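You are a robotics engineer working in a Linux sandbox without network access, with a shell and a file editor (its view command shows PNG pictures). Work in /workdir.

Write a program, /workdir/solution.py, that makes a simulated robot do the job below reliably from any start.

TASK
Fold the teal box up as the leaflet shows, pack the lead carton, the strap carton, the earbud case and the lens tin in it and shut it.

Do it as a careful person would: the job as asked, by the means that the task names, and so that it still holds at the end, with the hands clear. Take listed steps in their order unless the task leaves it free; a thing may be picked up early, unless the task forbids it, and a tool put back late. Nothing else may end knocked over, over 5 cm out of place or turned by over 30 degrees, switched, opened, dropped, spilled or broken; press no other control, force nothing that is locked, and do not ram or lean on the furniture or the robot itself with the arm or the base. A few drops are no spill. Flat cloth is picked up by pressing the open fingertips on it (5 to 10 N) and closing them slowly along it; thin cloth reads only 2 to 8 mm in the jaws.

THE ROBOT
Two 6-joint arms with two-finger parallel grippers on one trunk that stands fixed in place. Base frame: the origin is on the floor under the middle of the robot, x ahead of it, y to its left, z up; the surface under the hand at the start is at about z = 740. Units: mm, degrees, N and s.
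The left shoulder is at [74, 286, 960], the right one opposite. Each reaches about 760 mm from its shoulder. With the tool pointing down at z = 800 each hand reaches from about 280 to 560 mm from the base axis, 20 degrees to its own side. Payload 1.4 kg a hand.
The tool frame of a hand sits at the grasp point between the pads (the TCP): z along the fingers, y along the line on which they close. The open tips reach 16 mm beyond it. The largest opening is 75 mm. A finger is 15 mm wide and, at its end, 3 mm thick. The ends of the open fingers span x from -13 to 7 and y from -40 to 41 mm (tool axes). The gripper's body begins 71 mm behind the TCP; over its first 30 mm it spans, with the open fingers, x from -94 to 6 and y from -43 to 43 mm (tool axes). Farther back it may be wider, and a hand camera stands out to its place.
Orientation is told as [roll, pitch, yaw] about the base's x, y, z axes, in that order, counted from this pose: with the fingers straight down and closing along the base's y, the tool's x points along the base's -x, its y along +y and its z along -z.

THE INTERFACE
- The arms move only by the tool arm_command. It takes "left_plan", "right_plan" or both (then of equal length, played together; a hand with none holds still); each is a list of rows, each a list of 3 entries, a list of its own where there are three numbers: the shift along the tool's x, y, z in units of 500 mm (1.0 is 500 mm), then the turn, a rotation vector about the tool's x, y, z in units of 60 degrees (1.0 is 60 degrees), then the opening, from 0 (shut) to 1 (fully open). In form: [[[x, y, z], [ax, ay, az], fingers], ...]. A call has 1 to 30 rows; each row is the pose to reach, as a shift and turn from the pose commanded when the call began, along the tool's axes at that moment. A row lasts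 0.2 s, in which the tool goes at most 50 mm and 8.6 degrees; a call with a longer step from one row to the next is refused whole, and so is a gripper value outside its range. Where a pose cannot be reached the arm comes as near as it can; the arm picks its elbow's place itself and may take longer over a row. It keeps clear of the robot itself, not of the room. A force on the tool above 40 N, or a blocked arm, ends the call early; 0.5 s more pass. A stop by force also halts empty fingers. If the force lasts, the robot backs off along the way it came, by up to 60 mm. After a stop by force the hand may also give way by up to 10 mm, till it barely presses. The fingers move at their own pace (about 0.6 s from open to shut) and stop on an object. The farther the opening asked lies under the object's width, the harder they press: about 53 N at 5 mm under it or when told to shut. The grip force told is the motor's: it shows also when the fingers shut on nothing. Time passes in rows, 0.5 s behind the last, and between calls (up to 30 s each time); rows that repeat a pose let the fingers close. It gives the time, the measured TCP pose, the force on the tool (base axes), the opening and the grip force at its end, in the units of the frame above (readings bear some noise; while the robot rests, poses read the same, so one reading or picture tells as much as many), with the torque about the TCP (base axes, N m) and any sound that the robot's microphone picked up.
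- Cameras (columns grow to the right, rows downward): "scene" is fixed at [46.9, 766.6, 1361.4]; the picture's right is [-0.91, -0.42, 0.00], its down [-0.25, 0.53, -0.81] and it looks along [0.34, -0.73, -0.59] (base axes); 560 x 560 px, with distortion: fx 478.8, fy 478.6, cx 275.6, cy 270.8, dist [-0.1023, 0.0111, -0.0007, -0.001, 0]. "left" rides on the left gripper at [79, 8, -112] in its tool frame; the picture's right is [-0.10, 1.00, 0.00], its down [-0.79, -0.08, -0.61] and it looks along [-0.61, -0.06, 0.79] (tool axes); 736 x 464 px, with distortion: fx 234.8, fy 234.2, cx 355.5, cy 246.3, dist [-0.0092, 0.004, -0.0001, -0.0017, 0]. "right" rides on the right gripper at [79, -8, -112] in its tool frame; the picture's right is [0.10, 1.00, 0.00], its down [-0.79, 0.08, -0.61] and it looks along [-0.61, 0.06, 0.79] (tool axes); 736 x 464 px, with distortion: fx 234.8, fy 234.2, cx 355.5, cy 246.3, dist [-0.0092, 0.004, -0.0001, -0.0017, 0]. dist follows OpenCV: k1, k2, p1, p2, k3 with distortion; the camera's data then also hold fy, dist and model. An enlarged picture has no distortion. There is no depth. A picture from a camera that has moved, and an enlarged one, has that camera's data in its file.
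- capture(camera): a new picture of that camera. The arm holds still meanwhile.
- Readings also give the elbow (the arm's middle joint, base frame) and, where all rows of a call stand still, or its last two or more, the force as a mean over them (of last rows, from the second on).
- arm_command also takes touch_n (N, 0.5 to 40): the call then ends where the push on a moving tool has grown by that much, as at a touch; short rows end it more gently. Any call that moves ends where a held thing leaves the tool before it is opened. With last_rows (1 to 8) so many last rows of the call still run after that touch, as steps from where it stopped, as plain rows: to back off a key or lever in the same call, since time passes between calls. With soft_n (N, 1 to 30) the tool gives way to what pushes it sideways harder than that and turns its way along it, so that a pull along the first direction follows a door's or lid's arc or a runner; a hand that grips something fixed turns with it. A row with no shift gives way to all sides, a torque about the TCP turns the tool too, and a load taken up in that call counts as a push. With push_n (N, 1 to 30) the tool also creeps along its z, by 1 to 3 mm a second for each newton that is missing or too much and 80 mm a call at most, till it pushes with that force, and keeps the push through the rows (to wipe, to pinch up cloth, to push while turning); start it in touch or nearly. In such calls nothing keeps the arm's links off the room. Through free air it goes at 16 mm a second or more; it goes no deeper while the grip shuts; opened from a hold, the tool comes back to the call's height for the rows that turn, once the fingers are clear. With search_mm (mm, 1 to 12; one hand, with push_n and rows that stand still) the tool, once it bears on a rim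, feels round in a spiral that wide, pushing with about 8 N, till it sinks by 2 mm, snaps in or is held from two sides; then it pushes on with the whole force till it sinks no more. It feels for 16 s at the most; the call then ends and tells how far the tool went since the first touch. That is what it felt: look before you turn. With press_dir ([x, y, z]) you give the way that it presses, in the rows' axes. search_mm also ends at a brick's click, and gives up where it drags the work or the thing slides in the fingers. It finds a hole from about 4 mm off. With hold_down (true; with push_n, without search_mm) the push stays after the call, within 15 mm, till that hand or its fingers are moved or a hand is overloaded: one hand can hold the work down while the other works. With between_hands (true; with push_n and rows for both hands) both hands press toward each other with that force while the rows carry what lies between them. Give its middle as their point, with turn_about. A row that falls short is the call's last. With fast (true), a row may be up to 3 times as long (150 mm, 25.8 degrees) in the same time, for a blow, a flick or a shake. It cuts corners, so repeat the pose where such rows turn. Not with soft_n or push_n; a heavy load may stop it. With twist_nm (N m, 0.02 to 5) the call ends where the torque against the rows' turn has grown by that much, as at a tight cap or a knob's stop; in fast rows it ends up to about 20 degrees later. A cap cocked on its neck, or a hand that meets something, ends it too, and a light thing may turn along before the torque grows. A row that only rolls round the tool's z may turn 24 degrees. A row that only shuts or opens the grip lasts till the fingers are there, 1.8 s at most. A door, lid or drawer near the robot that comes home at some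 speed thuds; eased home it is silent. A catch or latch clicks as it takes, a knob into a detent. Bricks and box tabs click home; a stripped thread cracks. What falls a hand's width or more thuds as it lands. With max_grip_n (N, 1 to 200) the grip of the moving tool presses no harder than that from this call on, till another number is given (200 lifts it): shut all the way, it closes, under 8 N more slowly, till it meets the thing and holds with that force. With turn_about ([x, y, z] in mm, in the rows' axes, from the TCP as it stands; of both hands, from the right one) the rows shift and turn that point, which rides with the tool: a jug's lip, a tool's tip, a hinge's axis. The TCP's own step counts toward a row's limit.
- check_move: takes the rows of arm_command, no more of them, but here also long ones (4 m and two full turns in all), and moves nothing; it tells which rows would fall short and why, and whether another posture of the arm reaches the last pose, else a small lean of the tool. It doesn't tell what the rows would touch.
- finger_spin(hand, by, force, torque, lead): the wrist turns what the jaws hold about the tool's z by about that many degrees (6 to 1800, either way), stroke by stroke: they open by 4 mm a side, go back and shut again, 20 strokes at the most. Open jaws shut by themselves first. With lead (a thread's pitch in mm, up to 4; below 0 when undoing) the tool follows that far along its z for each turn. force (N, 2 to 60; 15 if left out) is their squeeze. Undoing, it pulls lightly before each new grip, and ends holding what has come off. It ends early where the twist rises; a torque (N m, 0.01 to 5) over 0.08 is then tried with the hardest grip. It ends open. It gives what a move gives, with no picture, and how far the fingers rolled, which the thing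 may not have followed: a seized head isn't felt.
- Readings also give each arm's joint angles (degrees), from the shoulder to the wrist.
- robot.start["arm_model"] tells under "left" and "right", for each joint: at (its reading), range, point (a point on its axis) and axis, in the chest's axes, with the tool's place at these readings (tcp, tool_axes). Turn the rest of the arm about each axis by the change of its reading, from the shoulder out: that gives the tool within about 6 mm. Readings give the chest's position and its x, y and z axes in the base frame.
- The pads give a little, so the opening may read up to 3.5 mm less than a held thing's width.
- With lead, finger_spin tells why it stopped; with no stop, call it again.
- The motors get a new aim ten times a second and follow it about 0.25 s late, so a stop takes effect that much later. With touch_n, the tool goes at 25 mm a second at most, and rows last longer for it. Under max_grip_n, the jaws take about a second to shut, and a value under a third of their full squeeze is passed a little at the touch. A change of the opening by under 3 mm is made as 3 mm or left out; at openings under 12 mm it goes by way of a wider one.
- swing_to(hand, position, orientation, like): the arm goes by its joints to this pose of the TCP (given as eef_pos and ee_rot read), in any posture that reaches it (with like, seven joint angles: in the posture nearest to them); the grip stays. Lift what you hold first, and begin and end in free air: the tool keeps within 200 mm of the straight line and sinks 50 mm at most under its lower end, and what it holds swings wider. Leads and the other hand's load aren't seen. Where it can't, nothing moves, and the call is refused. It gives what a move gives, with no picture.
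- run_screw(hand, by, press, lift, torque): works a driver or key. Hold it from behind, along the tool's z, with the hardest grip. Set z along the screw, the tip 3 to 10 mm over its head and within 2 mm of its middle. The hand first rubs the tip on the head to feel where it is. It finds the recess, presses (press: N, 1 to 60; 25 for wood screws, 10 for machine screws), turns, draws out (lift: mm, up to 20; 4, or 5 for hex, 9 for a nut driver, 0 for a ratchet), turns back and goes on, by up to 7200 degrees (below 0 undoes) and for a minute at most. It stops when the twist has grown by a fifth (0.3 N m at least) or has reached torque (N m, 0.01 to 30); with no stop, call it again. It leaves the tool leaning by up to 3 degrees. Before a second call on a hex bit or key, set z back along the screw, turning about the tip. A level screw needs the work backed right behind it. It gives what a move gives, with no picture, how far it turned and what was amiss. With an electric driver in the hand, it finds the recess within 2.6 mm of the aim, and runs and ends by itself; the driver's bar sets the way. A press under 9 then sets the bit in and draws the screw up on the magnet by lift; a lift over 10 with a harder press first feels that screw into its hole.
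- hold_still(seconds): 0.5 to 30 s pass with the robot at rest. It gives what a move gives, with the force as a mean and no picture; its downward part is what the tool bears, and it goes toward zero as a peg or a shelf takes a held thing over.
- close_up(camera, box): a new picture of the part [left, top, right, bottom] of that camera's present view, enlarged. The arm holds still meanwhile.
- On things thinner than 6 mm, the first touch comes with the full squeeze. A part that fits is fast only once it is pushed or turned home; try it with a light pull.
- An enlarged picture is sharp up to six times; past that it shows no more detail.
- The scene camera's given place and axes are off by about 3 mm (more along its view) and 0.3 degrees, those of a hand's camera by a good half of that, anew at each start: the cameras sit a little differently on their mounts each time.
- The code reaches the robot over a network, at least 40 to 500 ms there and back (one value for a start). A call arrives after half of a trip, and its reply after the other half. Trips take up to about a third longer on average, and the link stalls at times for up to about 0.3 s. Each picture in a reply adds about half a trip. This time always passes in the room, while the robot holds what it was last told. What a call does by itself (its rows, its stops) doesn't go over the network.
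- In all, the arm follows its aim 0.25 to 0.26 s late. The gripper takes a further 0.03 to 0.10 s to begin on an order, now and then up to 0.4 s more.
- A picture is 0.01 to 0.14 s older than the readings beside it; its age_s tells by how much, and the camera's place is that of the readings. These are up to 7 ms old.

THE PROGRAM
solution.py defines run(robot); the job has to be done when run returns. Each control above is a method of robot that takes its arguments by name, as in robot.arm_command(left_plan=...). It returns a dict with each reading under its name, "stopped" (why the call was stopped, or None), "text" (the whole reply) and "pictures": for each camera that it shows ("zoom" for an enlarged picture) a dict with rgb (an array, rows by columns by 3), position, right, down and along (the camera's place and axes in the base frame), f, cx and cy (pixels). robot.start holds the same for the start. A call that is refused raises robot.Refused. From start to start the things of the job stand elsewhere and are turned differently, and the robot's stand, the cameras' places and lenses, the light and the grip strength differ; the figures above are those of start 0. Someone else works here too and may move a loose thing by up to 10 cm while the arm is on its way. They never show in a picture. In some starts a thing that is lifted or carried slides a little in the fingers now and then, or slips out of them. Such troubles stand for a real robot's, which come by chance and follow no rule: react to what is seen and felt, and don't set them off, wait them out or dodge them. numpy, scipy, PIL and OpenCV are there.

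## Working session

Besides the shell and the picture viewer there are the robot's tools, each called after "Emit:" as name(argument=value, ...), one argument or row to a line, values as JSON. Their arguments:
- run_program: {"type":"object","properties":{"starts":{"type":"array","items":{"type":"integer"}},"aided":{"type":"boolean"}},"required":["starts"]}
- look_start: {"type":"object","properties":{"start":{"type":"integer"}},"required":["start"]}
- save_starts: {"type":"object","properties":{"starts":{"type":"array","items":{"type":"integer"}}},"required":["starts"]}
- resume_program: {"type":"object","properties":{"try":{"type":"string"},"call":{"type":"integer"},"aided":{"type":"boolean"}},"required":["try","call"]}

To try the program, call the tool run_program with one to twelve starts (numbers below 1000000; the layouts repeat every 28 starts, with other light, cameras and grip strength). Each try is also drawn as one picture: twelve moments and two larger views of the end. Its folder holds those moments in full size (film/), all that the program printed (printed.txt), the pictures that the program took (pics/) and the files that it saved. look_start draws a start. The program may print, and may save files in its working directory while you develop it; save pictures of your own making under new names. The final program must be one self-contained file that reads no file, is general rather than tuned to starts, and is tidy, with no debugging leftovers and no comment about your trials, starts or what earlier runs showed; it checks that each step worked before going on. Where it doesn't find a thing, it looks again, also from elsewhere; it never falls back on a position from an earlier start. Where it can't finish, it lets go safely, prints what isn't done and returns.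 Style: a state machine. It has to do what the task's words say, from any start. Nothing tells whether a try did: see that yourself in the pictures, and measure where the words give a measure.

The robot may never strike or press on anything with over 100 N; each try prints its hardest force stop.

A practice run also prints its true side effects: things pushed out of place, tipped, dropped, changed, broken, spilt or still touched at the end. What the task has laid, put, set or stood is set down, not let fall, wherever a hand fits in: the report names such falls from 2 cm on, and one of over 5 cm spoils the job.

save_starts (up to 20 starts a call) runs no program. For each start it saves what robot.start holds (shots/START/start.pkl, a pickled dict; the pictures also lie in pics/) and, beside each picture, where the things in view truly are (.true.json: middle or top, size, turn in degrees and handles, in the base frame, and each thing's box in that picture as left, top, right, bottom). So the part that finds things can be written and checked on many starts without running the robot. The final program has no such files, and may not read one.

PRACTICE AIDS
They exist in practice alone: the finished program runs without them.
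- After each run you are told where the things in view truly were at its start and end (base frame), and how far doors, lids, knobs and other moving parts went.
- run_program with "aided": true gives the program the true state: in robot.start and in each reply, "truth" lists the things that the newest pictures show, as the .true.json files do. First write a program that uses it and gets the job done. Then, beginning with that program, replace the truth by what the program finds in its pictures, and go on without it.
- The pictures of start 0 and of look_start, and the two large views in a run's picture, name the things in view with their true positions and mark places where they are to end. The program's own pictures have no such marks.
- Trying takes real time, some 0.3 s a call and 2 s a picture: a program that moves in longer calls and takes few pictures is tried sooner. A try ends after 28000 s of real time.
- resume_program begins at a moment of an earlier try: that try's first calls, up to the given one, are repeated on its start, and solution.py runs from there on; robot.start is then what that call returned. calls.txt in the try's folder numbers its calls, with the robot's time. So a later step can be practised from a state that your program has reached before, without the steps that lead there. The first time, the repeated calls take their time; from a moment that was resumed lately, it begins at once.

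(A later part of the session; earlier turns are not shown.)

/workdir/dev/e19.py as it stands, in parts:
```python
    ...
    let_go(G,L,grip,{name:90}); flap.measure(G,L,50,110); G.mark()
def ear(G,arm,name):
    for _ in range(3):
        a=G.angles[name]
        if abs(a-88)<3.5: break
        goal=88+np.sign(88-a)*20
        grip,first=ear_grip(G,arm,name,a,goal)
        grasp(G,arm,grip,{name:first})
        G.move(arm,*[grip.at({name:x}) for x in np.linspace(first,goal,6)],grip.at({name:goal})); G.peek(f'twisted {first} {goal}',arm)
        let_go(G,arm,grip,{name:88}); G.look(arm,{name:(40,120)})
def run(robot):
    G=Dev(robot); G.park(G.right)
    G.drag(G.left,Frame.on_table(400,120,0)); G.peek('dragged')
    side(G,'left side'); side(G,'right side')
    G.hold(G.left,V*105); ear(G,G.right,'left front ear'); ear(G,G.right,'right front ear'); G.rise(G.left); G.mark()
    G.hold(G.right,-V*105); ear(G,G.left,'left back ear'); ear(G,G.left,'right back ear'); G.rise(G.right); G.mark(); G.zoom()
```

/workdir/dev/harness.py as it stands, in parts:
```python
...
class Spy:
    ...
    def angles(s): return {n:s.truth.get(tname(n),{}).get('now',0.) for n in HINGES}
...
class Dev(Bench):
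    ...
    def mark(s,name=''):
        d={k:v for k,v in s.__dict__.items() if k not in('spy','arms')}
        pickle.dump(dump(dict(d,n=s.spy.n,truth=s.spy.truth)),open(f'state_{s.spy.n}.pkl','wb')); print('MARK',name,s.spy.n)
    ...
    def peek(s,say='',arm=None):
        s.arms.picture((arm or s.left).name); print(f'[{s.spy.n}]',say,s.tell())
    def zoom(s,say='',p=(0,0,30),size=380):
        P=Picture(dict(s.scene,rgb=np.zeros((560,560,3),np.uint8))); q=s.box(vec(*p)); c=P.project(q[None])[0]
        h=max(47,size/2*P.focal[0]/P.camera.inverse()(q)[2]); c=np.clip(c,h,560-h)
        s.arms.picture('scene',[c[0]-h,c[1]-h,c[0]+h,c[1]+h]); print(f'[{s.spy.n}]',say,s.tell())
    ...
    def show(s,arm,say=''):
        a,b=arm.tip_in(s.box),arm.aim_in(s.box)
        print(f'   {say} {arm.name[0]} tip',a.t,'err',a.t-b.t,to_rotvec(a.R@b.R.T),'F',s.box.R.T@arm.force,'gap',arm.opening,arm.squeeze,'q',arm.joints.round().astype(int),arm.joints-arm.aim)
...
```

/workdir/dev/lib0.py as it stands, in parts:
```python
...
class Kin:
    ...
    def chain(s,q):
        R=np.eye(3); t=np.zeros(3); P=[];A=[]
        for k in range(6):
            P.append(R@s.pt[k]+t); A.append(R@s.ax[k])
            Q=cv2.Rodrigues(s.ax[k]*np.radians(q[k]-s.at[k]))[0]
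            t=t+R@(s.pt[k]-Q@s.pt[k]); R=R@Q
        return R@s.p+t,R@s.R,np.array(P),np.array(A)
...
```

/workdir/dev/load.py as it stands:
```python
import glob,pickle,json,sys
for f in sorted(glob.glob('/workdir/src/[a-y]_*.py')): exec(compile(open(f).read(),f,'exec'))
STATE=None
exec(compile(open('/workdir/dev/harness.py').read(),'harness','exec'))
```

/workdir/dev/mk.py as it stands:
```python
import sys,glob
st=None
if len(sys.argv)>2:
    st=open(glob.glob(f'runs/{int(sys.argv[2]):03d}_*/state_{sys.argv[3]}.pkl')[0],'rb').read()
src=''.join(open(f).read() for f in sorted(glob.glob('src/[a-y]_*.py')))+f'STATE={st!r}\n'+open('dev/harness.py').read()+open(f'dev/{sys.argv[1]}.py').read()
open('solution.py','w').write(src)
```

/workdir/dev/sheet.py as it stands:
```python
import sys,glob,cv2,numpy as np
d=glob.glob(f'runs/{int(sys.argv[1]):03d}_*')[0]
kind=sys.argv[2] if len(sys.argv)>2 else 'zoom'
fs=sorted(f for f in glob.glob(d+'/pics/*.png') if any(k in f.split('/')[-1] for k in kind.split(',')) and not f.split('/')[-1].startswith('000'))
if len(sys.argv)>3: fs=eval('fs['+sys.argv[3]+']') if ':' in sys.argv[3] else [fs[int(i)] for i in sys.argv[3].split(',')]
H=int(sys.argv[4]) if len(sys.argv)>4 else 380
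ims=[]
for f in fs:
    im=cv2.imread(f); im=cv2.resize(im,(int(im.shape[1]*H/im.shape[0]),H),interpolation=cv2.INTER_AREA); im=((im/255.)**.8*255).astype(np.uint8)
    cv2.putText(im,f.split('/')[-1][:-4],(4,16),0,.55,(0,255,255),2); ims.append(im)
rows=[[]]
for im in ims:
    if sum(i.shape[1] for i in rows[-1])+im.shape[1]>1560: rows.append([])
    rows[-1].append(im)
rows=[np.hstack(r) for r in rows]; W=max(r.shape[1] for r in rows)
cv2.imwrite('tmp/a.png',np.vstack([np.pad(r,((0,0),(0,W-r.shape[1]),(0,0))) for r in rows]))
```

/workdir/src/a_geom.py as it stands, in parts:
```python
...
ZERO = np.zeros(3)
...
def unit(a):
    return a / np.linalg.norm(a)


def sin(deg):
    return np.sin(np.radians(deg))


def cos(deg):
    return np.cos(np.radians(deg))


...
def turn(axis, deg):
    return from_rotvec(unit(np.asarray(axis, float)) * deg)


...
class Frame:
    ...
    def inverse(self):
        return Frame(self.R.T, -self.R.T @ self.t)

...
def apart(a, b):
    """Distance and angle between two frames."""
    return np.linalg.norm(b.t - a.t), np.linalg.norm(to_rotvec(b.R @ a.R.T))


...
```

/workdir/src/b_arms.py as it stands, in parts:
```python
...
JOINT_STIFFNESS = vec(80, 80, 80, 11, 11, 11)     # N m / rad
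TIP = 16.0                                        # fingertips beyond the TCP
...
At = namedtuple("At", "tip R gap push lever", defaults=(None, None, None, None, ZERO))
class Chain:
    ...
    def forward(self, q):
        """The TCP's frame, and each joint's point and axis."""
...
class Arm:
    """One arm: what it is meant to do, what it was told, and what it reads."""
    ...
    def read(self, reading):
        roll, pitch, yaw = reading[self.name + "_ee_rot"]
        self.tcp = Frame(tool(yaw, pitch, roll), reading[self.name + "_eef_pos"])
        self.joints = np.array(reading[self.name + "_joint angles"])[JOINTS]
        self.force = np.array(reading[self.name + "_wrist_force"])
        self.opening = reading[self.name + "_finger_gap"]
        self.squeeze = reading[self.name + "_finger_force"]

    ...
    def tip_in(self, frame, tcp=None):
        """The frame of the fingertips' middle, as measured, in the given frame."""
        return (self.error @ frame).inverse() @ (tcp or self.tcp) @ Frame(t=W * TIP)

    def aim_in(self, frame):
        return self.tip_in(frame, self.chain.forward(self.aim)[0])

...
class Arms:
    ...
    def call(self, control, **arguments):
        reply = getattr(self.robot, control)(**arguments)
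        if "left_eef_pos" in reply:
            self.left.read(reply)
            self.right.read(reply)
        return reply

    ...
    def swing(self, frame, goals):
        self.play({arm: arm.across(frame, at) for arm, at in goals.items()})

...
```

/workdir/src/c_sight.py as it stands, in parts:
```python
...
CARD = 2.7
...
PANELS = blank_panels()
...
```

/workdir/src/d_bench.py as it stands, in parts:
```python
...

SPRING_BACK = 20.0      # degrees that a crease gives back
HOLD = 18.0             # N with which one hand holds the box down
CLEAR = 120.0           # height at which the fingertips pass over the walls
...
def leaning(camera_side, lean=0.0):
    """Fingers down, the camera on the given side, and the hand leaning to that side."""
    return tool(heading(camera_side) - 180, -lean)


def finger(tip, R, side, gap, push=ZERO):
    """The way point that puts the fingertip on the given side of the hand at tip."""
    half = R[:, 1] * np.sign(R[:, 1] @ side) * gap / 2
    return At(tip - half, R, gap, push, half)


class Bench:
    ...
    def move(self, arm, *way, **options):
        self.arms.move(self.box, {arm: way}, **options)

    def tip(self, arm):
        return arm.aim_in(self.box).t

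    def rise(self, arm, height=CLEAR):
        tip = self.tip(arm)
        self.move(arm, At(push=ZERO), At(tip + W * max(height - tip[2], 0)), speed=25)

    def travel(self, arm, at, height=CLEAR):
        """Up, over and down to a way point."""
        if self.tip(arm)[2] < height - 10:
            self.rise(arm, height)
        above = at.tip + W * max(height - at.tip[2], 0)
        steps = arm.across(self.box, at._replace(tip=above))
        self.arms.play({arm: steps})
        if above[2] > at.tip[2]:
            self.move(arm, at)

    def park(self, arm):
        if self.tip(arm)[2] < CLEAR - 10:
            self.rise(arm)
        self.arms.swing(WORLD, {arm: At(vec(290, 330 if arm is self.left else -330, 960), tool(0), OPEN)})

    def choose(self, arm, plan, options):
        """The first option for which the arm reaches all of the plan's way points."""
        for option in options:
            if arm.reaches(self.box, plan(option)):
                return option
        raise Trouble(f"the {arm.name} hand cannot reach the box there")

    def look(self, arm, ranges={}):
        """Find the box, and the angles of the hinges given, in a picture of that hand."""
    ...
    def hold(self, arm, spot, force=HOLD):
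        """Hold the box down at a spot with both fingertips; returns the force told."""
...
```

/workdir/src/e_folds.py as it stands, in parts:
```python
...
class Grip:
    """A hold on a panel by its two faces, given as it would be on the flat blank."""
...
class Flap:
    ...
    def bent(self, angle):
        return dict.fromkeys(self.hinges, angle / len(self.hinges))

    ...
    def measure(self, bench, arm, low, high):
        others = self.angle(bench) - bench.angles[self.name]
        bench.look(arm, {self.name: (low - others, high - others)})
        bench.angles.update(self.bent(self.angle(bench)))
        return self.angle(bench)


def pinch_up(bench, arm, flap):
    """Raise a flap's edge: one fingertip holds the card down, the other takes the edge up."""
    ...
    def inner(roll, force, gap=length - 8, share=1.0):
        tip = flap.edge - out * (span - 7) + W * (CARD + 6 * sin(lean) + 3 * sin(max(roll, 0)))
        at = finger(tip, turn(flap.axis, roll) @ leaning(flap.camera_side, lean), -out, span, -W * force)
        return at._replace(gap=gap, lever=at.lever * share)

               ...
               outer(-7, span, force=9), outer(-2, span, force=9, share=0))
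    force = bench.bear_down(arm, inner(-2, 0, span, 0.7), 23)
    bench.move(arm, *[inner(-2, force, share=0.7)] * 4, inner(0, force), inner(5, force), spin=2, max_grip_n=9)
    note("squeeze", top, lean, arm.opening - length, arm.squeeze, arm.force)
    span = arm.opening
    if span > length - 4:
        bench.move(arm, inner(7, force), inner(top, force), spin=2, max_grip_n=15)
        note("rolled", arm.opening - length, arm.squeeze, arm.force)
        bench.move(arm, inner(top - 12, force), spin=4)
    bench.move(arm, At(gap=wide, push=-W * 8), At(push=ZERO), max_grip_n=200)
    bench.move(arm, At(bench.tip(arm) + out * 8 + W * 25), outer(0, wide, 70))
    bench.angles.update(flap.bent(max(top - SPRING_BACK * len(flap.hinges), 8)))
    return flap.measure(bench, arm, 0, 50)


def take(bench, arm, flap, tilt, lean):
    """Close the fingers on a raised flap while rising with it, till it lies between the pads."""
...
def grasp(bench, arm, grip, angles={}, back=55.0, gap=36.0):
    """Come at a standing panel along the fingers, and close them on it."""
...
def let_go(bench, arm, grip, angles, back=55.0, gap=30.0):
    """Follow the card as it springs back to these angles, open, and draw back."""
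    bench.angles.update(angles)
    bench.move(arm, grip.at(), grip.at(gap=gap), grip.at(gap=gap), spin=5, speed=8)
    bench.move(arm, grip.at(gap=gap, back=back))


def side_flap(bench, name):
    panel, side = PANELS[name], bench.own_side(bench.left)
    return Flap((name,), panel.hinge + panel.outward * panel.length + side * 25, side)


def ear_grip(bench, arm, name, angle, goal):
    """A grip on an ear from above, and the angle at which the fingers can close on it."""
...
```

```bash
cd /workdir; cat > dev/e21.py <<'EOF'
def lay_over(G,arm,grip,flap,hand_top,goal):
    name=flap.name; hinge=PANELS[name].hinge
    r=(grip.frame.t-hinge)@flap.out
    def force(a):
        down=min(24,6.0*a/(r*(max(-cos(a),0)+0.25*sin(a))))
        return -W*down-flap.out*0.22*down
    def tight(a,s=1): return grip.at({name:a},push=force(a)*s)
    def loose(a):
        at=grip.at({name:a}); n=turn(flap.axis,a)@-W
        return finger(at.tip+n*CARD/2,grip.at({name:hand_top}).R,n,14,force(a))
    a0=G.angles[name]
    G.move(arm,*[tight(a,np.interp(a,(a0,110),(.3,1))) for a in np.linspace(a0,hand_top,6)[1:]],spin=4); G.peek('twisted'); G.show(arm)
    G.move(arm,*[loose(a) for a in np.linspace(hand_top+4,goal,5)],loose(goal),speed=3); G.peek('over'); G.show(arm); G.zoom()
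    miss=(arm.tip_in(G.box).t-G.tip(arm))[2]
    G.move(arm,loose(goal)._replace(push=force(goal)-W*miss),speed=3); G.peek('trim'); G.show(arm)
    G.arms.call('hold_still',seconds=6); G.peek('held'); G.show(arm)
    G.move(arm,*[loose(a) for a in np.linspace(goal,hand_top,4)[1:]],*[tight(hand_top,.7)]*2,speed=4); G.peek('back'); G.show(arm)
    G.move(arm,*[tight(a,np.interp(a,(90,hand_top),(.1,.7))) for a in np.linspace(hand_top,90,4)[1:]],spin=5); G.peek('up'); G.show(arm)
def side(G,name):
    L=G.left; flap=side_flap(G,name)
    for _ in range(3):
        if pinch_up(G,L,flap)>=11: break
    G.mark()
    def way(o):
        top,tilt,lean=o
        g=Grip(G,name,flap.edge-flap.out*10,flap.out,flap.camera_side,lean)
        return [At(flap.edge-flap.out*25+W*h,turn(flap.axis,-tilt)@leaning(flap.camera_side,lean)) for h in (0,70)]+[g.at({name:top})]
    o=G.choose(L,way,product((135,130,125,120),(15,0),(0,8,16,24))); print(o)
    grip=take(G,L,flap,*o[1:]); G.mark('taken')
    lay_over(G,L,grip,flap,o[0],155)
    let_go(G,L,grip,{name:90}); flap.measure(G,L,50,110); G.mark()
def run(robot):
    G=Dev(robot)
    side(G,'left side'); side(G,'right side'); G.zoom()
EOF
python3 - <<'EOF'
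s=open('src/e_folds.py').read()
s=s.replace('''        bench.move(arm, inner(top - 12, force), spin=4)
''','''        bench.arms.call("hold_still", seconds=SETTING)
        bench.move(arm, inner(top * KEPT, force), spin=4)
''').replace("flap.bent(max(top - SPRING_BACK * len(flap.hinges), 8))","flap.bent(top * KEPT)")
open('src/e_folds.py','w').write(s)
s=open('src/d_bench.py').read()
s=s.replace("SPRING_BACK = 20.0      # degrees that a crease gives back\n","KEPT = 0.585            # share of a fold that a crease keeps\nSETTING = 6.0           # seconds that it takes to set\n")
open('src/d_bench.py','w').write(s)
EOF
python3 dev/mk.py e21 44 12
```

```text
(no output)
```

Emit:
resume_program(
  try="044_start26",
  call=12,
  aided=true,
)

```text
start 26: the program crashed; ended at 98 s after 42 calls; force stops 0; side effects: none; picture: runs/050_start26/film.png
truly, at the start (base frame, mm): teal box middle [451.0, 101.0, 741.0], turned 1.0 degrees; lead carton middle [348.0, -240.0, 750.0], turned 31.0 degrees; teal box inside top [451.0, 102.0, 743.0], turned 1.0 degrees; strap carton middle [307.0, -84.0, 748.0], turned 18.0 degrees; earbud case middle [502.0, -375.0, 750.0], turned 60.0 degrees; lens tin middle [497.0, -198.0, 749.0], turned 52.0 degrees; teal box left front ear middle [331.0, -5.0, 741.0], turned to -0.0 degrees (shut 90.0, open 0.0); teal box left side middle [328.0, 98.0, 741.0], turned to 0.0 degrees (shut 90.0, open 0.0); teal box front wall middle [454.0, -3.0, 741.0], turned to -0.0 degrees (shut 90.0, open 0.0); teal box left back ear middle [326.0, 200.0, 741.0], turned to 0.0 degrees (shut 90.0, open 0.0); teal box wall top middle [455.0, -32.0, 741.0], turned to -0.0 degrees (shut 90.0, open 0.0); teal box inner wall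 middle [455.0, -62.0, 741.0], turned to -0.0 degrees (shut 90.0, open 0.0); teal box back wall middle [449.0, 204.0, 741.0], turned to -0.0 degrees (shut 90.0, open 0.0); yellow lead middle [337.0, -535.0, 742.0]; small yellow plug middle [457.0, -511.0, 744.0], turned -90.0 degrees; teal box left lid wing middle [334.0, 302.0, 741.0], turned to 0.0 degrees (shut 90.0, open 0.0)
truly, at the end (base frame, mm): teal box middle [409.0, 109.0, 742.0], turned 1.0 degrees; lead carton middle [348.0, -240.0, 750.0], turned 31.0 degrees; teal box inside top [409.0, 111.0, 743.0], turned 1.0 degrees; strap carton middle [279.0, -88.0, 748.0], turned 22.0 degrees; earbud case middle [502.0, -375.0, 750.0], turned 60.0 degrees; lens tin middle [497.0, -198.0, 749.0], turned 52.0 degrees; teal box left side middle [312.0, 107.0, 768.0], turned to 88.2 degrees (shut 90.0, open 0.0); teal box left back ear middle [298.0, 207.0, 768.0], turned to -22.8 degrees (shut 90.0, open 0.0); teal box back wall middle [407.0, 213.0, 742.0], turned to -0.3 degrees (shut 90.0, open 0.0); teal box left front ear middle [303.0, 7.0, 768.0], turned to -22.8 degrees (shut 90.0, open 0.0); teal box left lid wing middle [292.0, 312.0, 742.0], turned to 0.2 degrees (shut 90.0, open 0.0); teal box front wall middle [411.0, 6.0, 742.0], turned to 0.2 degrees (shut 90.0, open 0.0); teal box lid middle [405.0, 311.0, 741.0], turned to 0.2 degrees (shut 90.0, open 0.0); teal box wall top middle [412.0, -24.0, 742.0], turned to 0.1 degrees (shut 90.0, open 0.0); teal box right side middle [532.0, 112.0, 742.0], turned to 0.4 degrees (shut 90.0, open 0.0); teal box right back ear middle [530.0, 215.0, 742.0], turned to 0.2 degrees (shut 90.0, open 0.0)
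truly, parts that move: teal box left front ear turns from 90 (shut) to 0 (open) degrees: -0 at the start, -50.5 to -0 on the way, -22.8 at the end; teal box left side turns from 90 (shut) to 0 (open) degrees: 0 at the start, 0 to 153.4 on the way, 88.2 at the end; teal box front wall turns from 90 (shut) to 0 (open) degrees: -0 at the start, -0 to 0.3 on the way, 0.2 at the end; teal box left back ear turns from 90 (shut) to 0 (open) degrees: 0 at the start, -50.5 to 0.2 on the way, -22.8 at the end; teal box wall top turns from 90 (shut) to 0 (open) degrees: -0 at the start, -0 to 0.1 on the way, 0.1 at the end; teal box inner wall turns from 90 (shut) to 0 (open) degrees: -0 at the start, -0 to -0 on the way, 0 at the end; teal box back wall turns from 90 (shut) to 0 (open) degrees: -0 at the start, -0.9 to 0.3 on the way, -0.3 at the end; teal box left lid wing turns from 90 (shut) to 0 (open) degrees: 0 at the start, 0 to 0.2 on the way, 0.2 at the end
 ]
     rolled -2.7 9.0 [-2.8  0.  26.4]
[30] l 201 0.90 LS=20 | true LS=19 [412 113 741] 1.0 
MARK  30
(130, 15, 16)
     taken 15.5 2.0 57.1 [-3.   1.5  7.5]
MARK taken 37
[39] twisted LS=135 [414 111 741] 2.0 
    l tip [-58.   28.6  32.6] err [15.2  3.6  3.4] [ 0.9 -2.7  0.8] F [-1.6  1.2 25.9] gap 3.0 56.9 q [ 20  59  72  81  62 -71] [-0.7 -0.4 -2.  -0.3  1.6  1. ]
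[41] over LS=145 LFE=-18 LBE=-18 [414 111 741] 2.0 
    l tip [-58.1  27.8  15.4] err [0.7 2.8 2. ] [0.8 0.1 0.1] F [-8.1  2.2 26.1] gap 16.0 9.2 q [ 20  65  67  83  62 -72] [-0.1 -0.1 -0.3  0.6  0.8  0.5]
[42]  LS=145 LFE=-19 LBE=-19 [414 111 741] 2.0 
[44] trim LS=147 LFE=-23 LBE=-24 [414 111 741] 2.0 
    l tip [-57.   28.   14.4] err [1.9 3.  0.9] [ 0.8  0.1 -0. ] F [-6.9  1.1 26.9] gap 16.0 9.5 q [ 20  65  67  83  62 -72] [-0.2  0.3 -0.8  0.8  0.8  0.3]
[46] held LS=146 LFE=-42 LBE=-42 [415 111 741] 2.0 
    l tip [-56.3  28.   12.6] err [ 2.6  3.  -0.8] [ 0.7  0.  -0.1] F [-5.9  0.1 24.2] gap 14.5 8.4 q [ 20  65  66  83  62 -72] [-0.2  0.7 -1.2  0.7  0.8  0.1]
[48] back LS=130 LFE=-23 LBE=-23 [415 111 741] 2.0 
    l tip [-70.   26.1  26.1] err [ 3.3  1.1 -3.1] [ 0.  -1.   0.9] F [ 2.3  0.1 14. ] gap 2.2 57.5 q [ 20  59  75  80  61 -71] [-0.4 -0.3  0.8 -1.6  0.1  0.7]
[50] up LS=90 LFE=-23 LBE=-23 [407 111 744] 1.0 1
    l tip [-101.    28.3   34.3] err [-4.4  3.3 -3.4] [ 0.4  0.9 -0.1] F [ 1.6 -1.1 -1.8] gap 2.0 56.7 q [ 30  19 129  26  76 -58] [-0.2  0.4  0.4  0.3 -0.2 -0.3]
[53] l 148 0.71 LS=94 | true LS=88 LFE=-23 LBE=-23 [409 109 742] 1.0 
MARK  53
Traceback (most recent call last):
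  File "solution.py", line 977, in run
    side(G,'left side'); side(G,'right side'); G.zoom()
                         ~~~~^^^^^^^^^^^^^^^^
  File "solution.py", line 965, in side
    if pinch_up(G,L,flap)>=11: break
       ~~~~~~~~^^^^^^^^^^
  File "solution.py", line 768, in pinch_up
    bench.travel(arm, outer(-3, wide, 60))
    ~~~~~~~~~~~~^^^^^^^^^^^^^^^^^^^^^^^^^^
  File "solution.py", line 627, in travel
    steps = arm.across(self.box, at._replace(tip=above))
  File "solution.py", line 230, in across
    raise Trouble(f"the {self.name} hand cannot reach {goal.t.round()} {q.round()}")
<run_path>.Trouble: the left hand cannot reach [524. 146. 871.] [ 21.  70.  18.  87.  82. -68.]
```

```bash
cd /workdir; python3 dev/sheet.py 50 zoom,left -8: 330; ls runs/050_start26/pics/*.png
```

```text
runs/050_start26/pics/016_left.png
runs/050_start26/pics/020_left.png
runs/050_start26/pics/039_left.png
runs/050_start26/pics/044_left.png
runs/050_start26/pics/050_left.png
runs/050_start26/pics/053_left.png
runs/050_start26/pics/054_zoom.png
runs/050_start26/pics/056_left.png
runs/050_start26/pics/059_left.png
runs/050_start26/pics/061_left.png
runs/050_start26/pics/064_left.png
runs/050_start26/pics/067_left.png
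```

View /workdir/tmp/a.png

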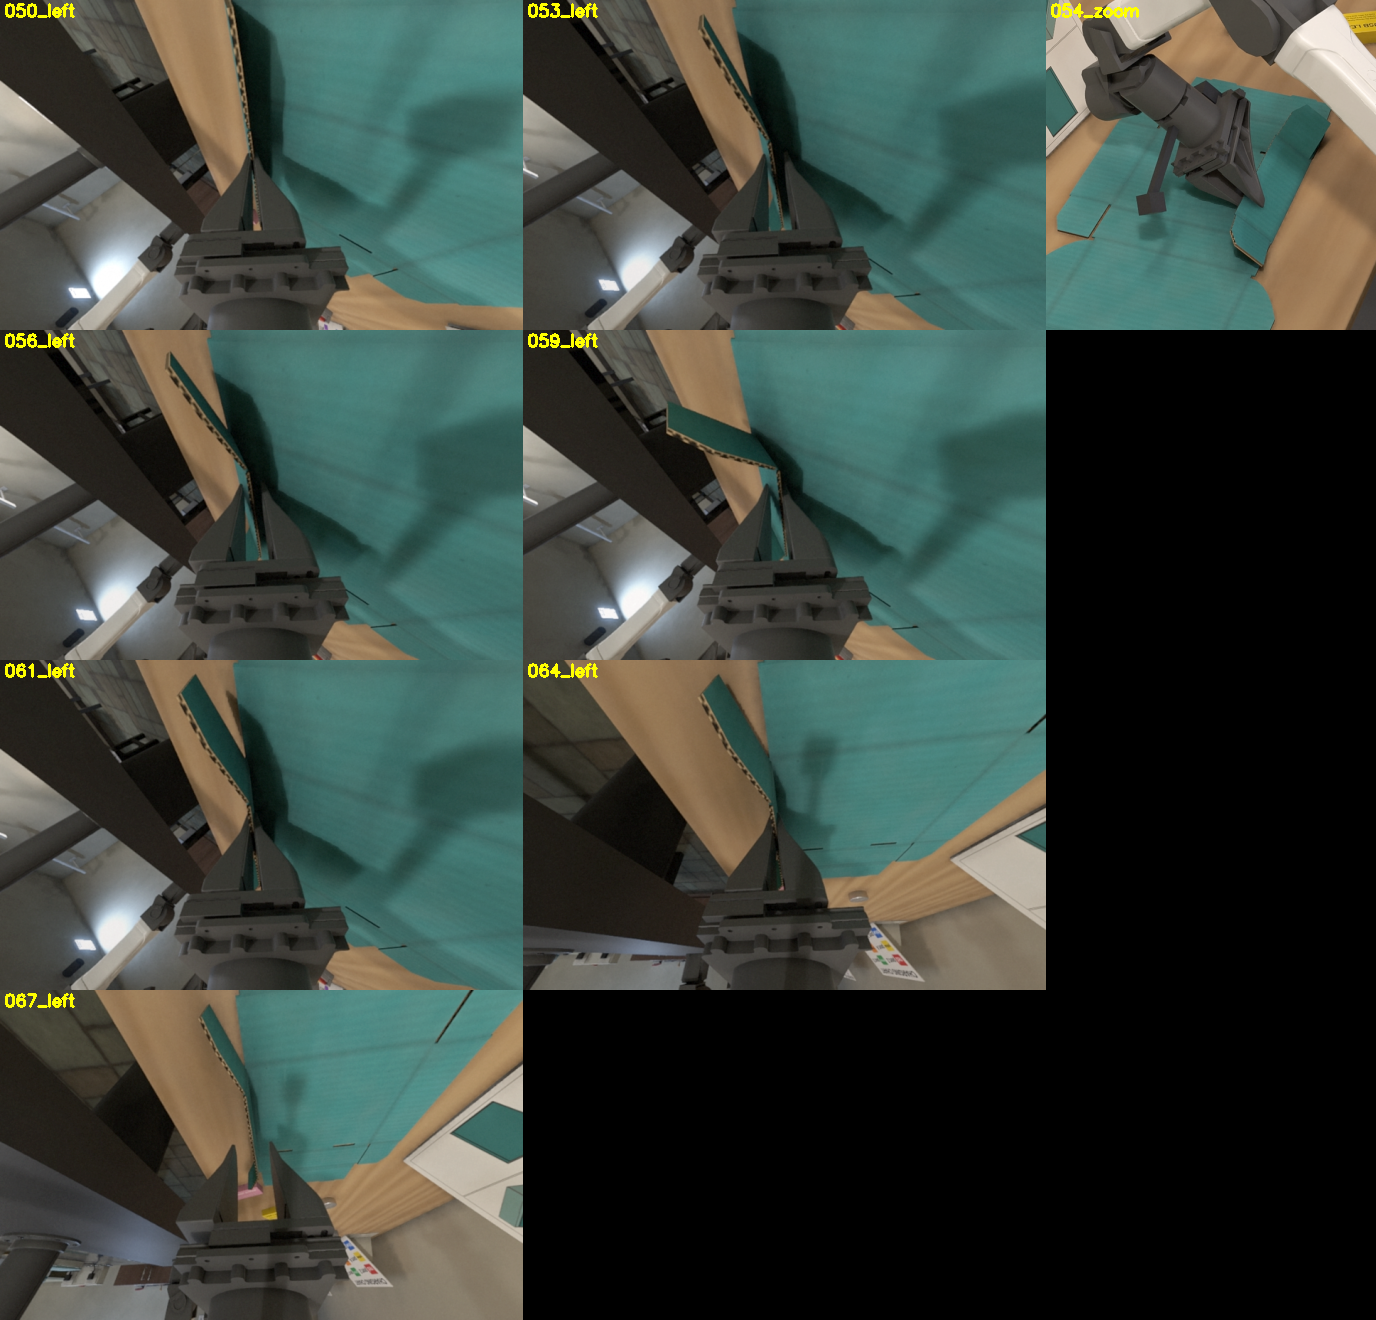

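```bash
cd /workdir; python3 - <<'EOF'
s=open('src/d_bench.py').read()
old=s[s.index("    def travel("):s.index("    def park(")]
new='''    def travel(self, arm, at, height=CLEAR):
        """Up, over and down to a way point."""
        if self.tip(arm)[2] < height - 10:
            self.rise(arm, height)
        above = at._replace(tip=at.tip + W * max(height - at.tip[2], 0))
        self.arms.swing(self.box, {arm: self.drawn_in(arm, above)})
        self.move(arm, at)

    def drawn_in(self, arm, at):
        """The way point, moved towards the shoulder or away from it as far as the arm needs."""
        home = unit((self.box.inverse()(arm.chain.points[0]) - at.tip) * (1, 1, 0))
        shift = self.choose(arm, lambda shift: [at._replace(tip=at.tip + home * shift)],
                            (0, 15, -15, 30, -30, 45, -45, 60, 80, 100))
        return at._replace(tip=at.tip + home * shift)

'''
s=s.replace(old,new)
s=s.replace('''        self.move(arm, At(push=ZERO), At(tip + W * max(height - tip[2], 0)), speed=25)
''','''        above = At(tip + W * max(height - tip[2], 0), arm.aim_in(self.box).R)
        self.move(arm, At(push=ZERO), self.drawn_in(arm, above), speed=25)
''')
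open('src/d_bench.py','w').write(s)
s=open('dev/e21.py').read()
s=s[:s.index("def run(")]
s=s.replace("G.peek('twisted'); G.show(arm)","").replace("G.peek('over'); G.show(arm); G.zoom()","").replace("G.peek('trim'); G.show(arm)","").replace("G.peek('back'); G.show(arm)","").replace("G.peek('up'); G.show(arm)","")
s=s.replace("flap.measure(G,L,50,110); G.mark()","G.angles.update({name[:-4]+e+' ear':-20 for e in ('front ','back ')}); G.look(L,{name:(60,110),**{name[:-4]+e+' ear':(-40,10) for e in ('front ','back ')}}); G.mark()")
s+='''
def ear(G,arm,name):
    for _ in range(3):
        a=G.angles[name]
        if abs(a-88)<6: break
        goal=150
        grip,first=ear_grip(G,arm,name,a,goal); print(first,grip.frame.R)
        grasp(G,arm,grip,{name:first})
        G.move(arm,*[grip.at({name:x}) for x in np.linspace(first,goal,12)],grip.at({name:goal})); G.arms.call('hold_still',seconds=6); G.peek(f'twisted {first} {goal}',arm); G.show(arm); G.zoom()
        G.move(arm,*[grip.at({name:x}) for x in np.linspace(goal,88,6)])
        let_go(G,arm,grip,{name:88}); G.look(arm,{name:(40,120)})
def run(robot):
    G=Dev(robot); G.angles.update({'left side':88,'left front ear':-23,'left back ear':-23})
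    side(G,'right side'); G.zoom()
    G.hold(G.left,V*105); G.mark(); ear(G,G.right,'left front ear'); ear(G,G.right,'right front ear'); G.rise(G.left); G.mark()
'''
open('dev/e22.py','w').write(s)
EOF
python3 dev/mk.py e22 50 53
```

```text
(no output)
```

Emit:
resume_program(
  try="050_start26",
  call=53,
  aided=true,
)

```text
start 26: the program crashed; ended at 125 s after 13 calls; force stops 0; side effects: order box is still touched; picture: runs/051_start26/film.png
truly, at the start (base frame, mm): teal box middle [451.0, 101.0, 741.0], turned 1.0 degrees; lead carton middle [348.0, -240.0, 750.0], turned 31.0 degrees; teal box inside top [451.0, 102.0, 743.0], turned 1.0 degrees; strap carton middle [307.0, -84.0, 748.0], turned 18.0 degrees; earbud case middle [502.0, -375.0, 750.0], turned 60.0 degrees; lens tin middle [497.0, -198.0, 749.0], turned 52.0 degrees; teal box left front ear middle [331.0, -5.0, 741.0], turned to -0.0 degrees (shut 90.0, open 0.0); teal box left side middle [328.0, 98.0, 741.0], turned to 0.0 degrees (shut 90.0, open 0.0); teal box front wall middle [454.0, -3.0, 741.0], turned to -0.0 degrees (shut 90.0, open 0.0); teal box left back ear middle [326.0, 200.0, 741.0], turned to 0.0 degrees (shut 90.0, open 0.0); teal box wall top middle [455.0, -32.0, 741.0], turned to -0.0 degrees (shut 90.0, open 0.0); teal box inner wall middle [455.0, -62.0, 741.0], turned to -0.0 degrees (shut 90.0, open 0.0); teal box back wall middle [449.0, 204.0, 741.0], turned to -0.0 degrees (shut 90.0, open 0.0); yellow lead middle [337.0, -535.0, 742.0]; small yellow plug middle [457.0, -511.0, 744.0], turned -90.0 degrees; teal box left lid wing middle [334.0, 302.0, 741.0], turned to 0.0 degrees (shut 90.0, open 0.0)
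truly, at the end (base frame, mm): teal box middle [404.0, 110.0, 741.0], turned 1.0 degrees; lead carton middle [348.0, -240.0, 750.0], turned 31.0 degrees; teal box inside top [404.0, 112.0, 743.0], turned 1.0 degrees; strap carton middle [279.0, -88.0, 748.0], turned 22.0 degrees; earbud case middle [502.0, -375.0, 750.0], turned 60.0 degrees; lens tin middle [497.0, -198.0, 749.0], turned 52.0 degrees; teal box right side middle [526.0, 112.0, 749.0], turned to 17.1 degrees (shut 90.0, open 0.0); teal box right back ear middle [524.0, 215.0, 749.0], turned to 0.3 degrees (shut 90.0, open 0.0); teal box back wall middle [402.0, 213.0, 742.0], turned to 0.0 degrees (shut 90.0, open 0.0); teal box right front ear middle [527.0, 10.0, 750.0], turned to 0.4 degrees (shut 90.0, open 0.0); teal box front wall middle [406.0, 7.0, 742.0], turned to 0.2 degrees (shut 90.0, open 0.0); teal box right lid wing middle [513.0, 317.0, 742.0], turned to 0.1 degrees (shut 90.0, open 0.0); teal box wall top middle [406.0, -23.0, 742.0], turned to 0.0 degrees (shut 90.0, open 0.0); teal box lid middle [400.0, 311.0, 742.0], turned to -0.0 degrees (shut 90.0, open 0.0); teal box left side middle [306.0, 109.0, 768.0], turned to 88.1 degrees (shut 90.0, open 0.0); leaflet middle [718.0, 178.0, 873.0], turned -96.0 degrees
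truly, parts that move: teal box left front ear turns from 90 (shut) to 0 (open) degrees: -0 at the start, -50.5 to -0 on the way, -22.8 at the end; teal box left side turns from 90 (shut) to 0 (open) degrees: 0 at the start, 0 to 153.4 on the way, 88.1 at the end; teal box front wall turns from 90 (shut) to 0 (open) degrees: -0 at the start, -0 to 0.3 on the way, 0.2 at the end; teal box left back ear turns from 90 (shut) to 0 (open) degrees: 0 at the start, -50.5 to 0.2 on the way, -22.8 at the end; teal box wall top turns from 90 (shut) to 0 (open) degrees: -0 at the start, -0 to 0.1 on the way, 0 at the end; teal box inner wall turns from 90 (shut) to 0 (open) degrees: -0 at the start, -0 to -0 on the way, 0 at the end; teal box back wall turns from 90 (shut) to 0 (open) degrees: -0 at the start, -0.9 to 0.3 on the way, 0 at the end; teal box left lid wing turns from 90 (shut) to 0 (open) degrees: 0 at the start, 0 to 0.2 on the way, 0.2 at the end
     squeeze 44 6 13.6 6.1 [ 2.4 -1.5 23.7]
Traceback (most recent call last):
  File "solution.py", line 994, in run
    side(G,'right side'); G.zoom()
    ~~~~^^^^^^^^^^^^^^^^
  File "solution.py", line 971, in side
    if pinch_up(G,L,flap)>=11: break
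       ~~~~~~~~^^^^^^^^^^
  File "solution.py", line 786, in pinch_up
    bench.move(arm, inner(7, force), inner(top, force), spin=2, max_grip_n=15)
    ~~~~~~~~~~^^^^^^^^^^^^^^^^^^^^^^^^^^^^^^^^^^^^^^^^^^^^^^^^^^^^^^^^^^^^^^^^
  File "solution.py", line 613, in move
    self.arms.move(self.box, {arm: way}, **options)
    ~~~~~~~~~~~~~~^^^^^^^^^^^^^^^^^^^^^^^^^^^^^^^^^
  File "solution.py", line 259, in move
    self.play({arm: arm.along(frame, own, counts) for arm, own in stations.items()}, **options)
    ~~~~~~~~~^^^^^^^^^^^^^^^^^^^^^^^^^^^^^^^^^^^^^^^^^^^^^^^^^^^^^^^^^^^^^^^^^^^^^^^^^^^^^^^^^^
  File "solution.py", line 290, in play
    raise Trouble(f"a move ended early: {reply['stopped'] or why[0]}")
<run_path>.Trouble: a move ended early: stopped in row 20 (left hand): the arm was blocked (hand on something outside); the commanded pose is now the measured one
```

```bash
cd /workdir; cat runs/051_start26/log.txt | cut -c1-260; tail -3 runs/051_start26/calls.txt | cut -c1-400; ls runs/051_start26/film
```

```text
54 l n=3 p=[315.7, 157.6, 877.9] r=[-0.6, -16.5, -89.5] F=[-0.4, -0.7, -2.0] g=30.0,0.0 q=[ 28   7 120  46  75 -61] e=[ 0.2 -0.4 -0.1 -0.6 -0.1 -0.2]  
55 l n=20 p=[508.9, 151.7, 873.5] r=[-3.9, -6.6, -88.7] F=[-7.5, 1.8, -1.8] g=74.8,0.0 q=[ 21  57  44  81  82 -68] e=[ 0.  -1.6  2.4 -1.3  0.1 -0.1]  
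56 l n=3 p=[522.6, 146.6, 814.5] r=[-4.4, -6.3, -88.9] F=[-7.1, 1.9, -0.2] g=74.8,0.1 q=[ 21  65  42  75  82 -69] e=[-0.  -0.3  0.3  0.1  0.1 -0.4]  
58 l n=3 p=[525.4, 144.3, 770.1] r=[-4.4, -5.9, -87.9] F=[0.1, -0.6, 1.2] g=74.8,0.1 q=[ 21  69  45  68  83 -67] e=[ 0.1 -0.5  0.7 -0.   0.3  0.2]  
59 l n=2 p=[528.2, 142.9, 766.3] r=[-4.0, -6.1, -87.8] F=[-7.2, 2.3, 0.3] g=74.8,0.0 q=[ 21  70  44  68  83 -67] e=[ 0.1  0.3 -0.2 -0.4  0.2  0.3]  
60 l n=3 p=[523.7, 144.7, 757.2] r=[-4.7, -5.8, -87.7] F=[-1.4, -0.9, 8.3] g=74.8,0.1 q=[ 21  70  46  66  83 -67] e=[ 0.1 -0.4  1.3 -0.5  0.2  0.3]  
61 l n=1 p=[523.8, 144.9, 757.0] r=[-4.7, -5.8, -87.7] F=[-3.1, -0.1, 8.9] g=74.8,0.0 q=[ 21  70  46  66  83 -67] e=[ 0.1 -0.3  1.2 -0.5  0.3  0.3]  
62 l n=4 p=[528.1, 141.9, 757.8] r=[-3.6, -6.2, -88.1] F=[2.8, -0.7, 8.2] g=67.2,0.0 q=[ 21  70  46  66  83 -67] e=[ 0.3  0.1 -0.1  0.2 -0.1  0.3]  
63 l n=2 p=[524.7, 144.0, 755.4] r=[-3.9, -5.8, -88.0] F=[-2.6, -0.7, 15.1] g=67.2,0.0 q=[ 21  69  48  65  83 -67] e=[ 0.2 -0.6  1.9 -0.7  0.2  0.3]  
64 l n=2 p=[524.1, 144.2, 754.3] r=[-3.9, -5.6, -88.0] F=[-1.1, -0.4, 23.5] g=67.2,0.0 q=[ 21  69  48  65  83 -67] e=[ 0.3 -0.5  2.1 -0.9  0.4  0.3]  
65 l n=8 p=[521.5, 143.7, 757.6] r=[2.4, -6.4, -88.7] F=[2.4, -1.5, 23.7] g=65.5,6.1 q=[ 22  60  65  50  85 -67] e=[ 0.1  0.2  0.8  0.1 -0.6 -0. ]  
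66 l n=20 p=[506.9, 145.4, 768.1] r=[41.1, -5.5, -93.4] F=[-0.8, 1.0, 2.2] g=45.5,0.1 q=[ 28  40 119 -19 102 -68] e=[-0.7  1.2  0.5 -0.6 -2.3 -0.4] stopped in row 20 (left hand): the arm was blocked (hand on something outside); the commanded pose is now the me
64 112.3 s arm_command
65 119.4 s arm_command
66 124.7 s arm_command
00_18s.png
01_25s.png
02_39s.png
03_51s.png
04_56s.png
05_71s.png
06_78s.png
07_92s.png
08_97s.png
09_103s.png
10_119s.png
11_125s.png
```

View /workdir/runs/051_start26/film.png

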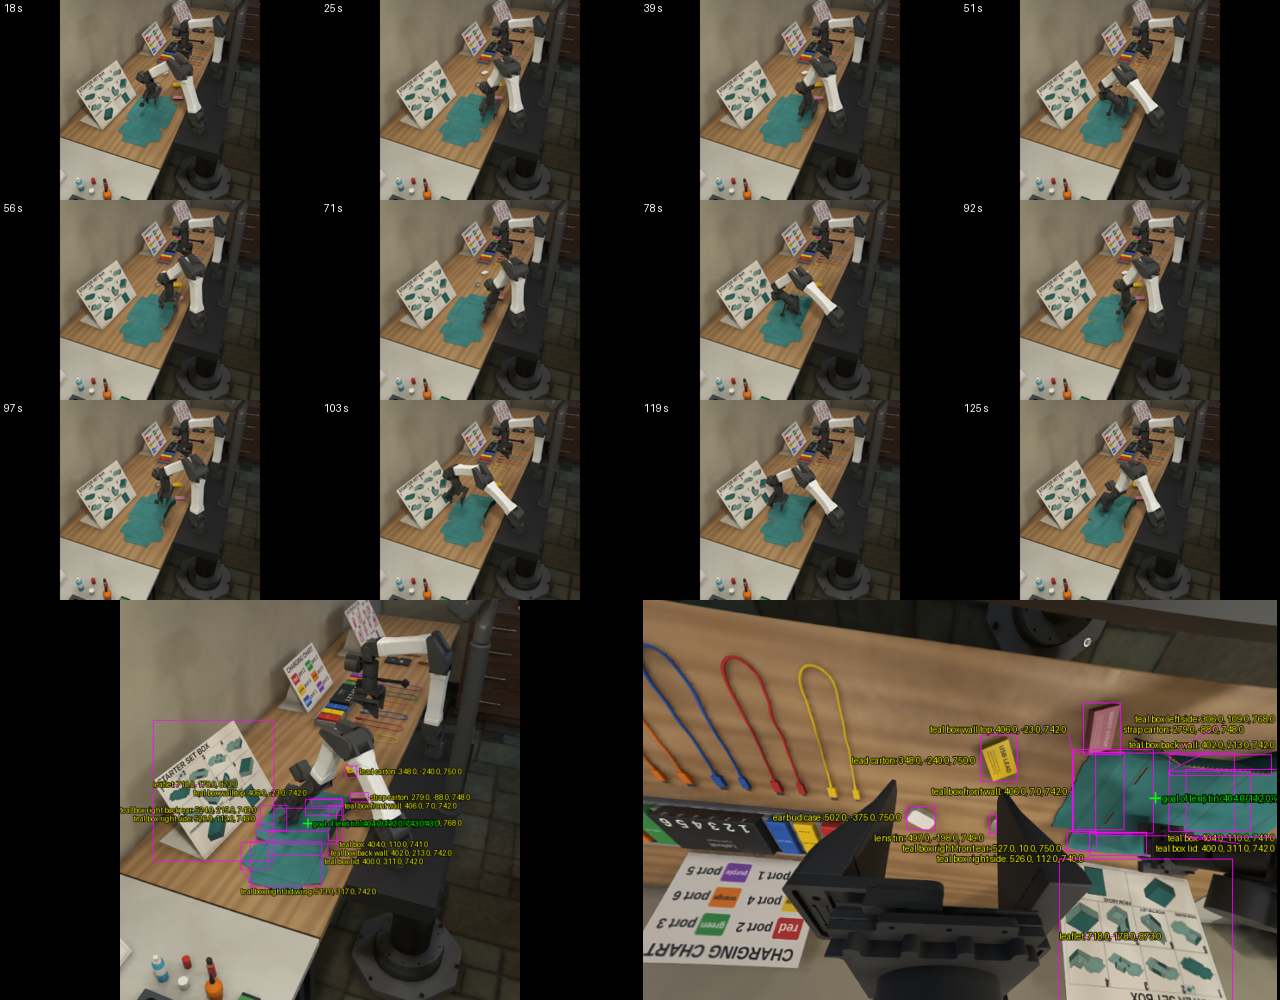

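```bash
cd /workdir; cat > dev/t9.py <<'EOF'
exec(open('dev/load.py').read())
st=pickle.load(open('shots/26/start.pkl','rb'))
L=Arm('left',st); c=L.chain
print(c.points, c.tcp.t)
def ff(q,F):
    q=np.array(q,float); tcp,p,a=c.forward(q)
    tq=np.cross(a,(tcp(W*TIP)-p)/1000)@np.array(F,float)
    told=c.forward(q+np.degrees(tq/JOINT_STIFFNESS))[0]
    print(q,F,'torque',tq,'defl',np.degrees(tq/JOINT_STIFFNESS),'tcp off',told.t-tcp.t,np.round(apart(tcp,told),1))
ff([28,40,119,-19,102,-68],[0,0,-23])
ff([20,59,72,81,62,-71],[5,0,-24])
ff([20,65,67,83,62,-72],[5,0,-24])
ff([22,60,65,50,85,-67],[0,0,-23])
EOF
python3 dev/t9.py; grep -n "" runs/050_start26/log.txt | sed -n 8,30p | cut -c1-220
```

```text
[[  60.1  300.1  919.2]
 [  73.7  285.4  960.1]
 [ 143.5  209.8 1203.2]
 [ 314.1   25.2 1225.8]
 [ 341.3   -4.1 1152.1]
 [ 314.8   24.9 1116.5]] [272.1  25.4 985.1]
[ 28.  40. 119. -19. 102. -68.] [0, 0, -23] torque [ 0.  10.5  6.6  3.3 -1.4  0.7] defl [ 0.   7.5  4.7 17.3 -7.1  3.5] tcp off [-126.3   43.7 -100.3] [167.1  30.1]
[ 20.  59.  72.  81.  62. -71.] [5, 0, -24] torque [-0.8  6.4  0.3 -4.5  1.2 -0.8] defl [ -0.6   4.6   0.2 -23.5   6.2  -4.4] tcp off [ 75.6  -3.1 -75.8] [107.1  21.6]
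[ 20.  65.  67.  83.  62. -72.] [5, 0, -24] torque [-0.8  6.3  0.1 -4.7  1.1 -0.9] defl [ -0.6   4.5   0.  -24.6   5.9  -4.5] tcp off [ 77.1  -4.4 -80.6] [111.6  22.9]
[ 22.  60.  65.  50.  85. -67.] [0, 0, -23] torque [ 0.  10.8  5.5  0.1 -0.6  0. ] defl [ 0.   7.7  4.   0.7 -2.9  0.2] tcp off [-59.1  14.5 -74. ] [95.8 12.7]
8:21 l n=4 p=[290.6, 146.9, 757.2] r=[1.2, -10.8, -89.5] F=[-0.1, 1.3, 9.4] g=67.5,0.1 q=[ 36  22 135  16  82 -53] e=[-0.   0.1  0.   0.1  1.2 -0.1]  
9:22 l n=2 p=[288.8, 147.5, 756.8] r=[0.2, -10.6, -89.8] F=[2.3, 1.2, 14.5] g=67.5,0.0 q=[ 36  23 134  17  82 -53] e=[-0.1  0.5 -0.4  1.   0.8 -0.6]  
10:23 l n=2 p=[286.2, 149.9, 755.4] r=[-0.4, -10.5, -89.6] F=[1.8, 0.6, 23.1] g=67.5,0.1 q=[ 36  23 134  17  81 -54] e=[-0.4  0.6 -0.2  1.3  0.5 -0.8]  
11:24 l n=8 p=[289.8, 148.7, 759.4] r=[-6.7, -9.6, -88.4] F=[-2.1, -0.6, 26.0] g=61.2,13.7 q=[ 34  26 127  26  78 -55] e=[ 0.3  0.9 -0.3  0.9  1.7 -0.2]  
12:25 l n=20 p=[308.3, 146.1, 774.1] r=[-45.1, -7.3, -81.6] F=[-2.8, 0.0, 26.4] g=49.2,9.0 q=[ 24  58  81  79  63 -70] e=[ 0.2  0.3 -0.1 -0.6  1.4  0.4]  
13:27 l n=5 p=[295.9, 146.0, 769.8] r=[-27.5, -10.2, -84.0] F=[1.6, -0.3, 23.5] g=48.5,14.4 q=[ 27  40 106  53  67 -63] e=[-0.1  0.1  0.5 -0.3  0.5 -0.2]  
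14:28 l n=6 p=[285.3, 146.1, 778.2] r=[-29.7, -9.5, -82.7] F=[-1.1, 1.2, 2.7] g=74.2,0.1 q=[ 28  39 106  55  66 -62] e=[ 0.3 -0.8  0.9  1.9 -0.5  0.9]  
15:29 l n=7 p=[292.6, 142.8, 828.2] r=[-2.0, -12.1, -88.9] F=[3.5, -1.2, -0.1] g=74.5,0.1 q=[ 35  12 126  36  79 -54] e=[ 0.1 -0.3 -0.2  0.9 -0.5  0.1]  
16:31 l n=3 p=[304.0, 139.4, 879.1] r=[0.5, -13.0, -89.1] F=[0.1, 0.0, -1.3] g=74.5,0.1 q=[ 34   7 120  45  80 -54] e=[-0.1 -0.4 -0.2 -1.5  0.3  0.2]  
17:32 l n=5 p=[284.3, 145.7, 876.9] r=[13.6, -15.5, -92.5] F=[2.0, -1.4, 0.4] g=58.5,0.0 q=[ 39  -7 136  31  86 -51] e=[-0.2 -0.4 -0.1  0.8 -0.4  0. ]  
18:33 l n=3 p=[279.4, 148.4, 822.3] r=[12.6, -14.4, -91.8] F=[1.6, 0.3, 0.2] g=58.5,0.1 q=[ 40   0 144  17  87 -50] e=[0.1 0.3 0.  1.3 0.2 0.6]  
19:35 l n=3 p=[277.7, 150.7, 774.3] r=[12.6, -14.1, -92.9] F=[-0.7, -0.4, 1.4] g=58.5,0.3 q=[ 40  10 148   3  87 -51] e=[ 0.1  0.   0.2  1.5  0.2 -0.1]  
20:36 l n=2 p=[288.5, 141.4, 777.2] r=[15.3, -16.0, -93.8] F=[-2.0, 2.0, 0.8] g=58.5,0.6 q=[ 40  11 148  -1  87 -51] e=[ 0.2  0.2  0.1 -1.8  0.2 -0.3]  
21:37 l n=27 p=[299.0, 149.7, 793.9] r=[14.7, -13.9, -92.1] F=[-3.0, 1.5, 7.5] g=2.0,57.1 q=[ 38   8 144   7  88 -52] e=[ 0.2 -0.4 -0.4  1.1  1.9  0.6]  
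22:38 l n=15 p=[358.6, 150.4, 782.7] r=[-39.8, -11.3, -78.3] F=[-1.6, 1.2, 25.9] g=3.0,56.9 q=[ 20  59  72  81  62 -71] e=[-0.7 -0.4 -2.  -0.3  1.6  1. ]  
23:40 l n=12 p=[358.6, 149.6, 765.1] r=[-42.6, -10.8, -78.4] F=[-8.1, 2.1, 26.1] g=16.0,9.2 q=[ 20  65  67  83  62 -72] e=[-0.1 -0.1 -0.3  0.6  0.8  0.5]  
24:43 l n=1 p=[359.7, 149.8, 764.0] r=[-42.6, -10.8, -78.5] F=[-6.9, 1.0, 26.9] g=16.0,9.5 q=[ 20  65  67  83  62 -72] e=[-0.2  0.3 -0.8  0.8  0.8  0.3]  
25:47 l n=9 p=[346.8, 148.0, 776.2] r=[-41.7, -11.8, -77.7] F=[2.3, 0.1, 14.0] g=2.2,57.5 q=[ 20  59  75  80  61 -71] e=[-0.4 -0.3  0.8 -1.6  0.1  0.7]  
26:49 l n=9 p=[306.7, 149.3, 789.0] r=[-2.6, -15.3, -88.6] F=[1.6, -1.1, -1.8] g=2.0,56.7 q=[ 30  19 129  26  76 -58] e=[-0.2  0.4  0.4  0.3 -0.2 -0.3]  
27:51 l n=3 p=[310.6, 147.0, 791.1] r=[-1.3, -15.6, -88.5] F=[1.9, -1.0, -0.9] g=30.0,0.1 q=[ 31  18 129  25  76 -57] e=[ 0.  -0.2  0.6 -0.8  0.3  0.3]  
28:52 l n=3 p=[315.3, 156.9, 847.3] r=[-0.6, -16.5, -89.3] F=[-1.1, -0.9, -1.8] g=30.0,0.0 q=[ 28  10 124  38  75 -60] e=[ 0.4 -0.4 -0.  -0.9 -0.1  0.1]  
29:54 l n=3 p=[316.0, 157.7, 877.6] r=[-0.7, -16.5, -89.5] F=[0.0, -1.1, -0.2] g=30.0,0.1 q=[ 28   7 120  46  75 -61] e=[ 0.3 -0.4 -0.1 -0.7 -0.1 -0.2]  
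```

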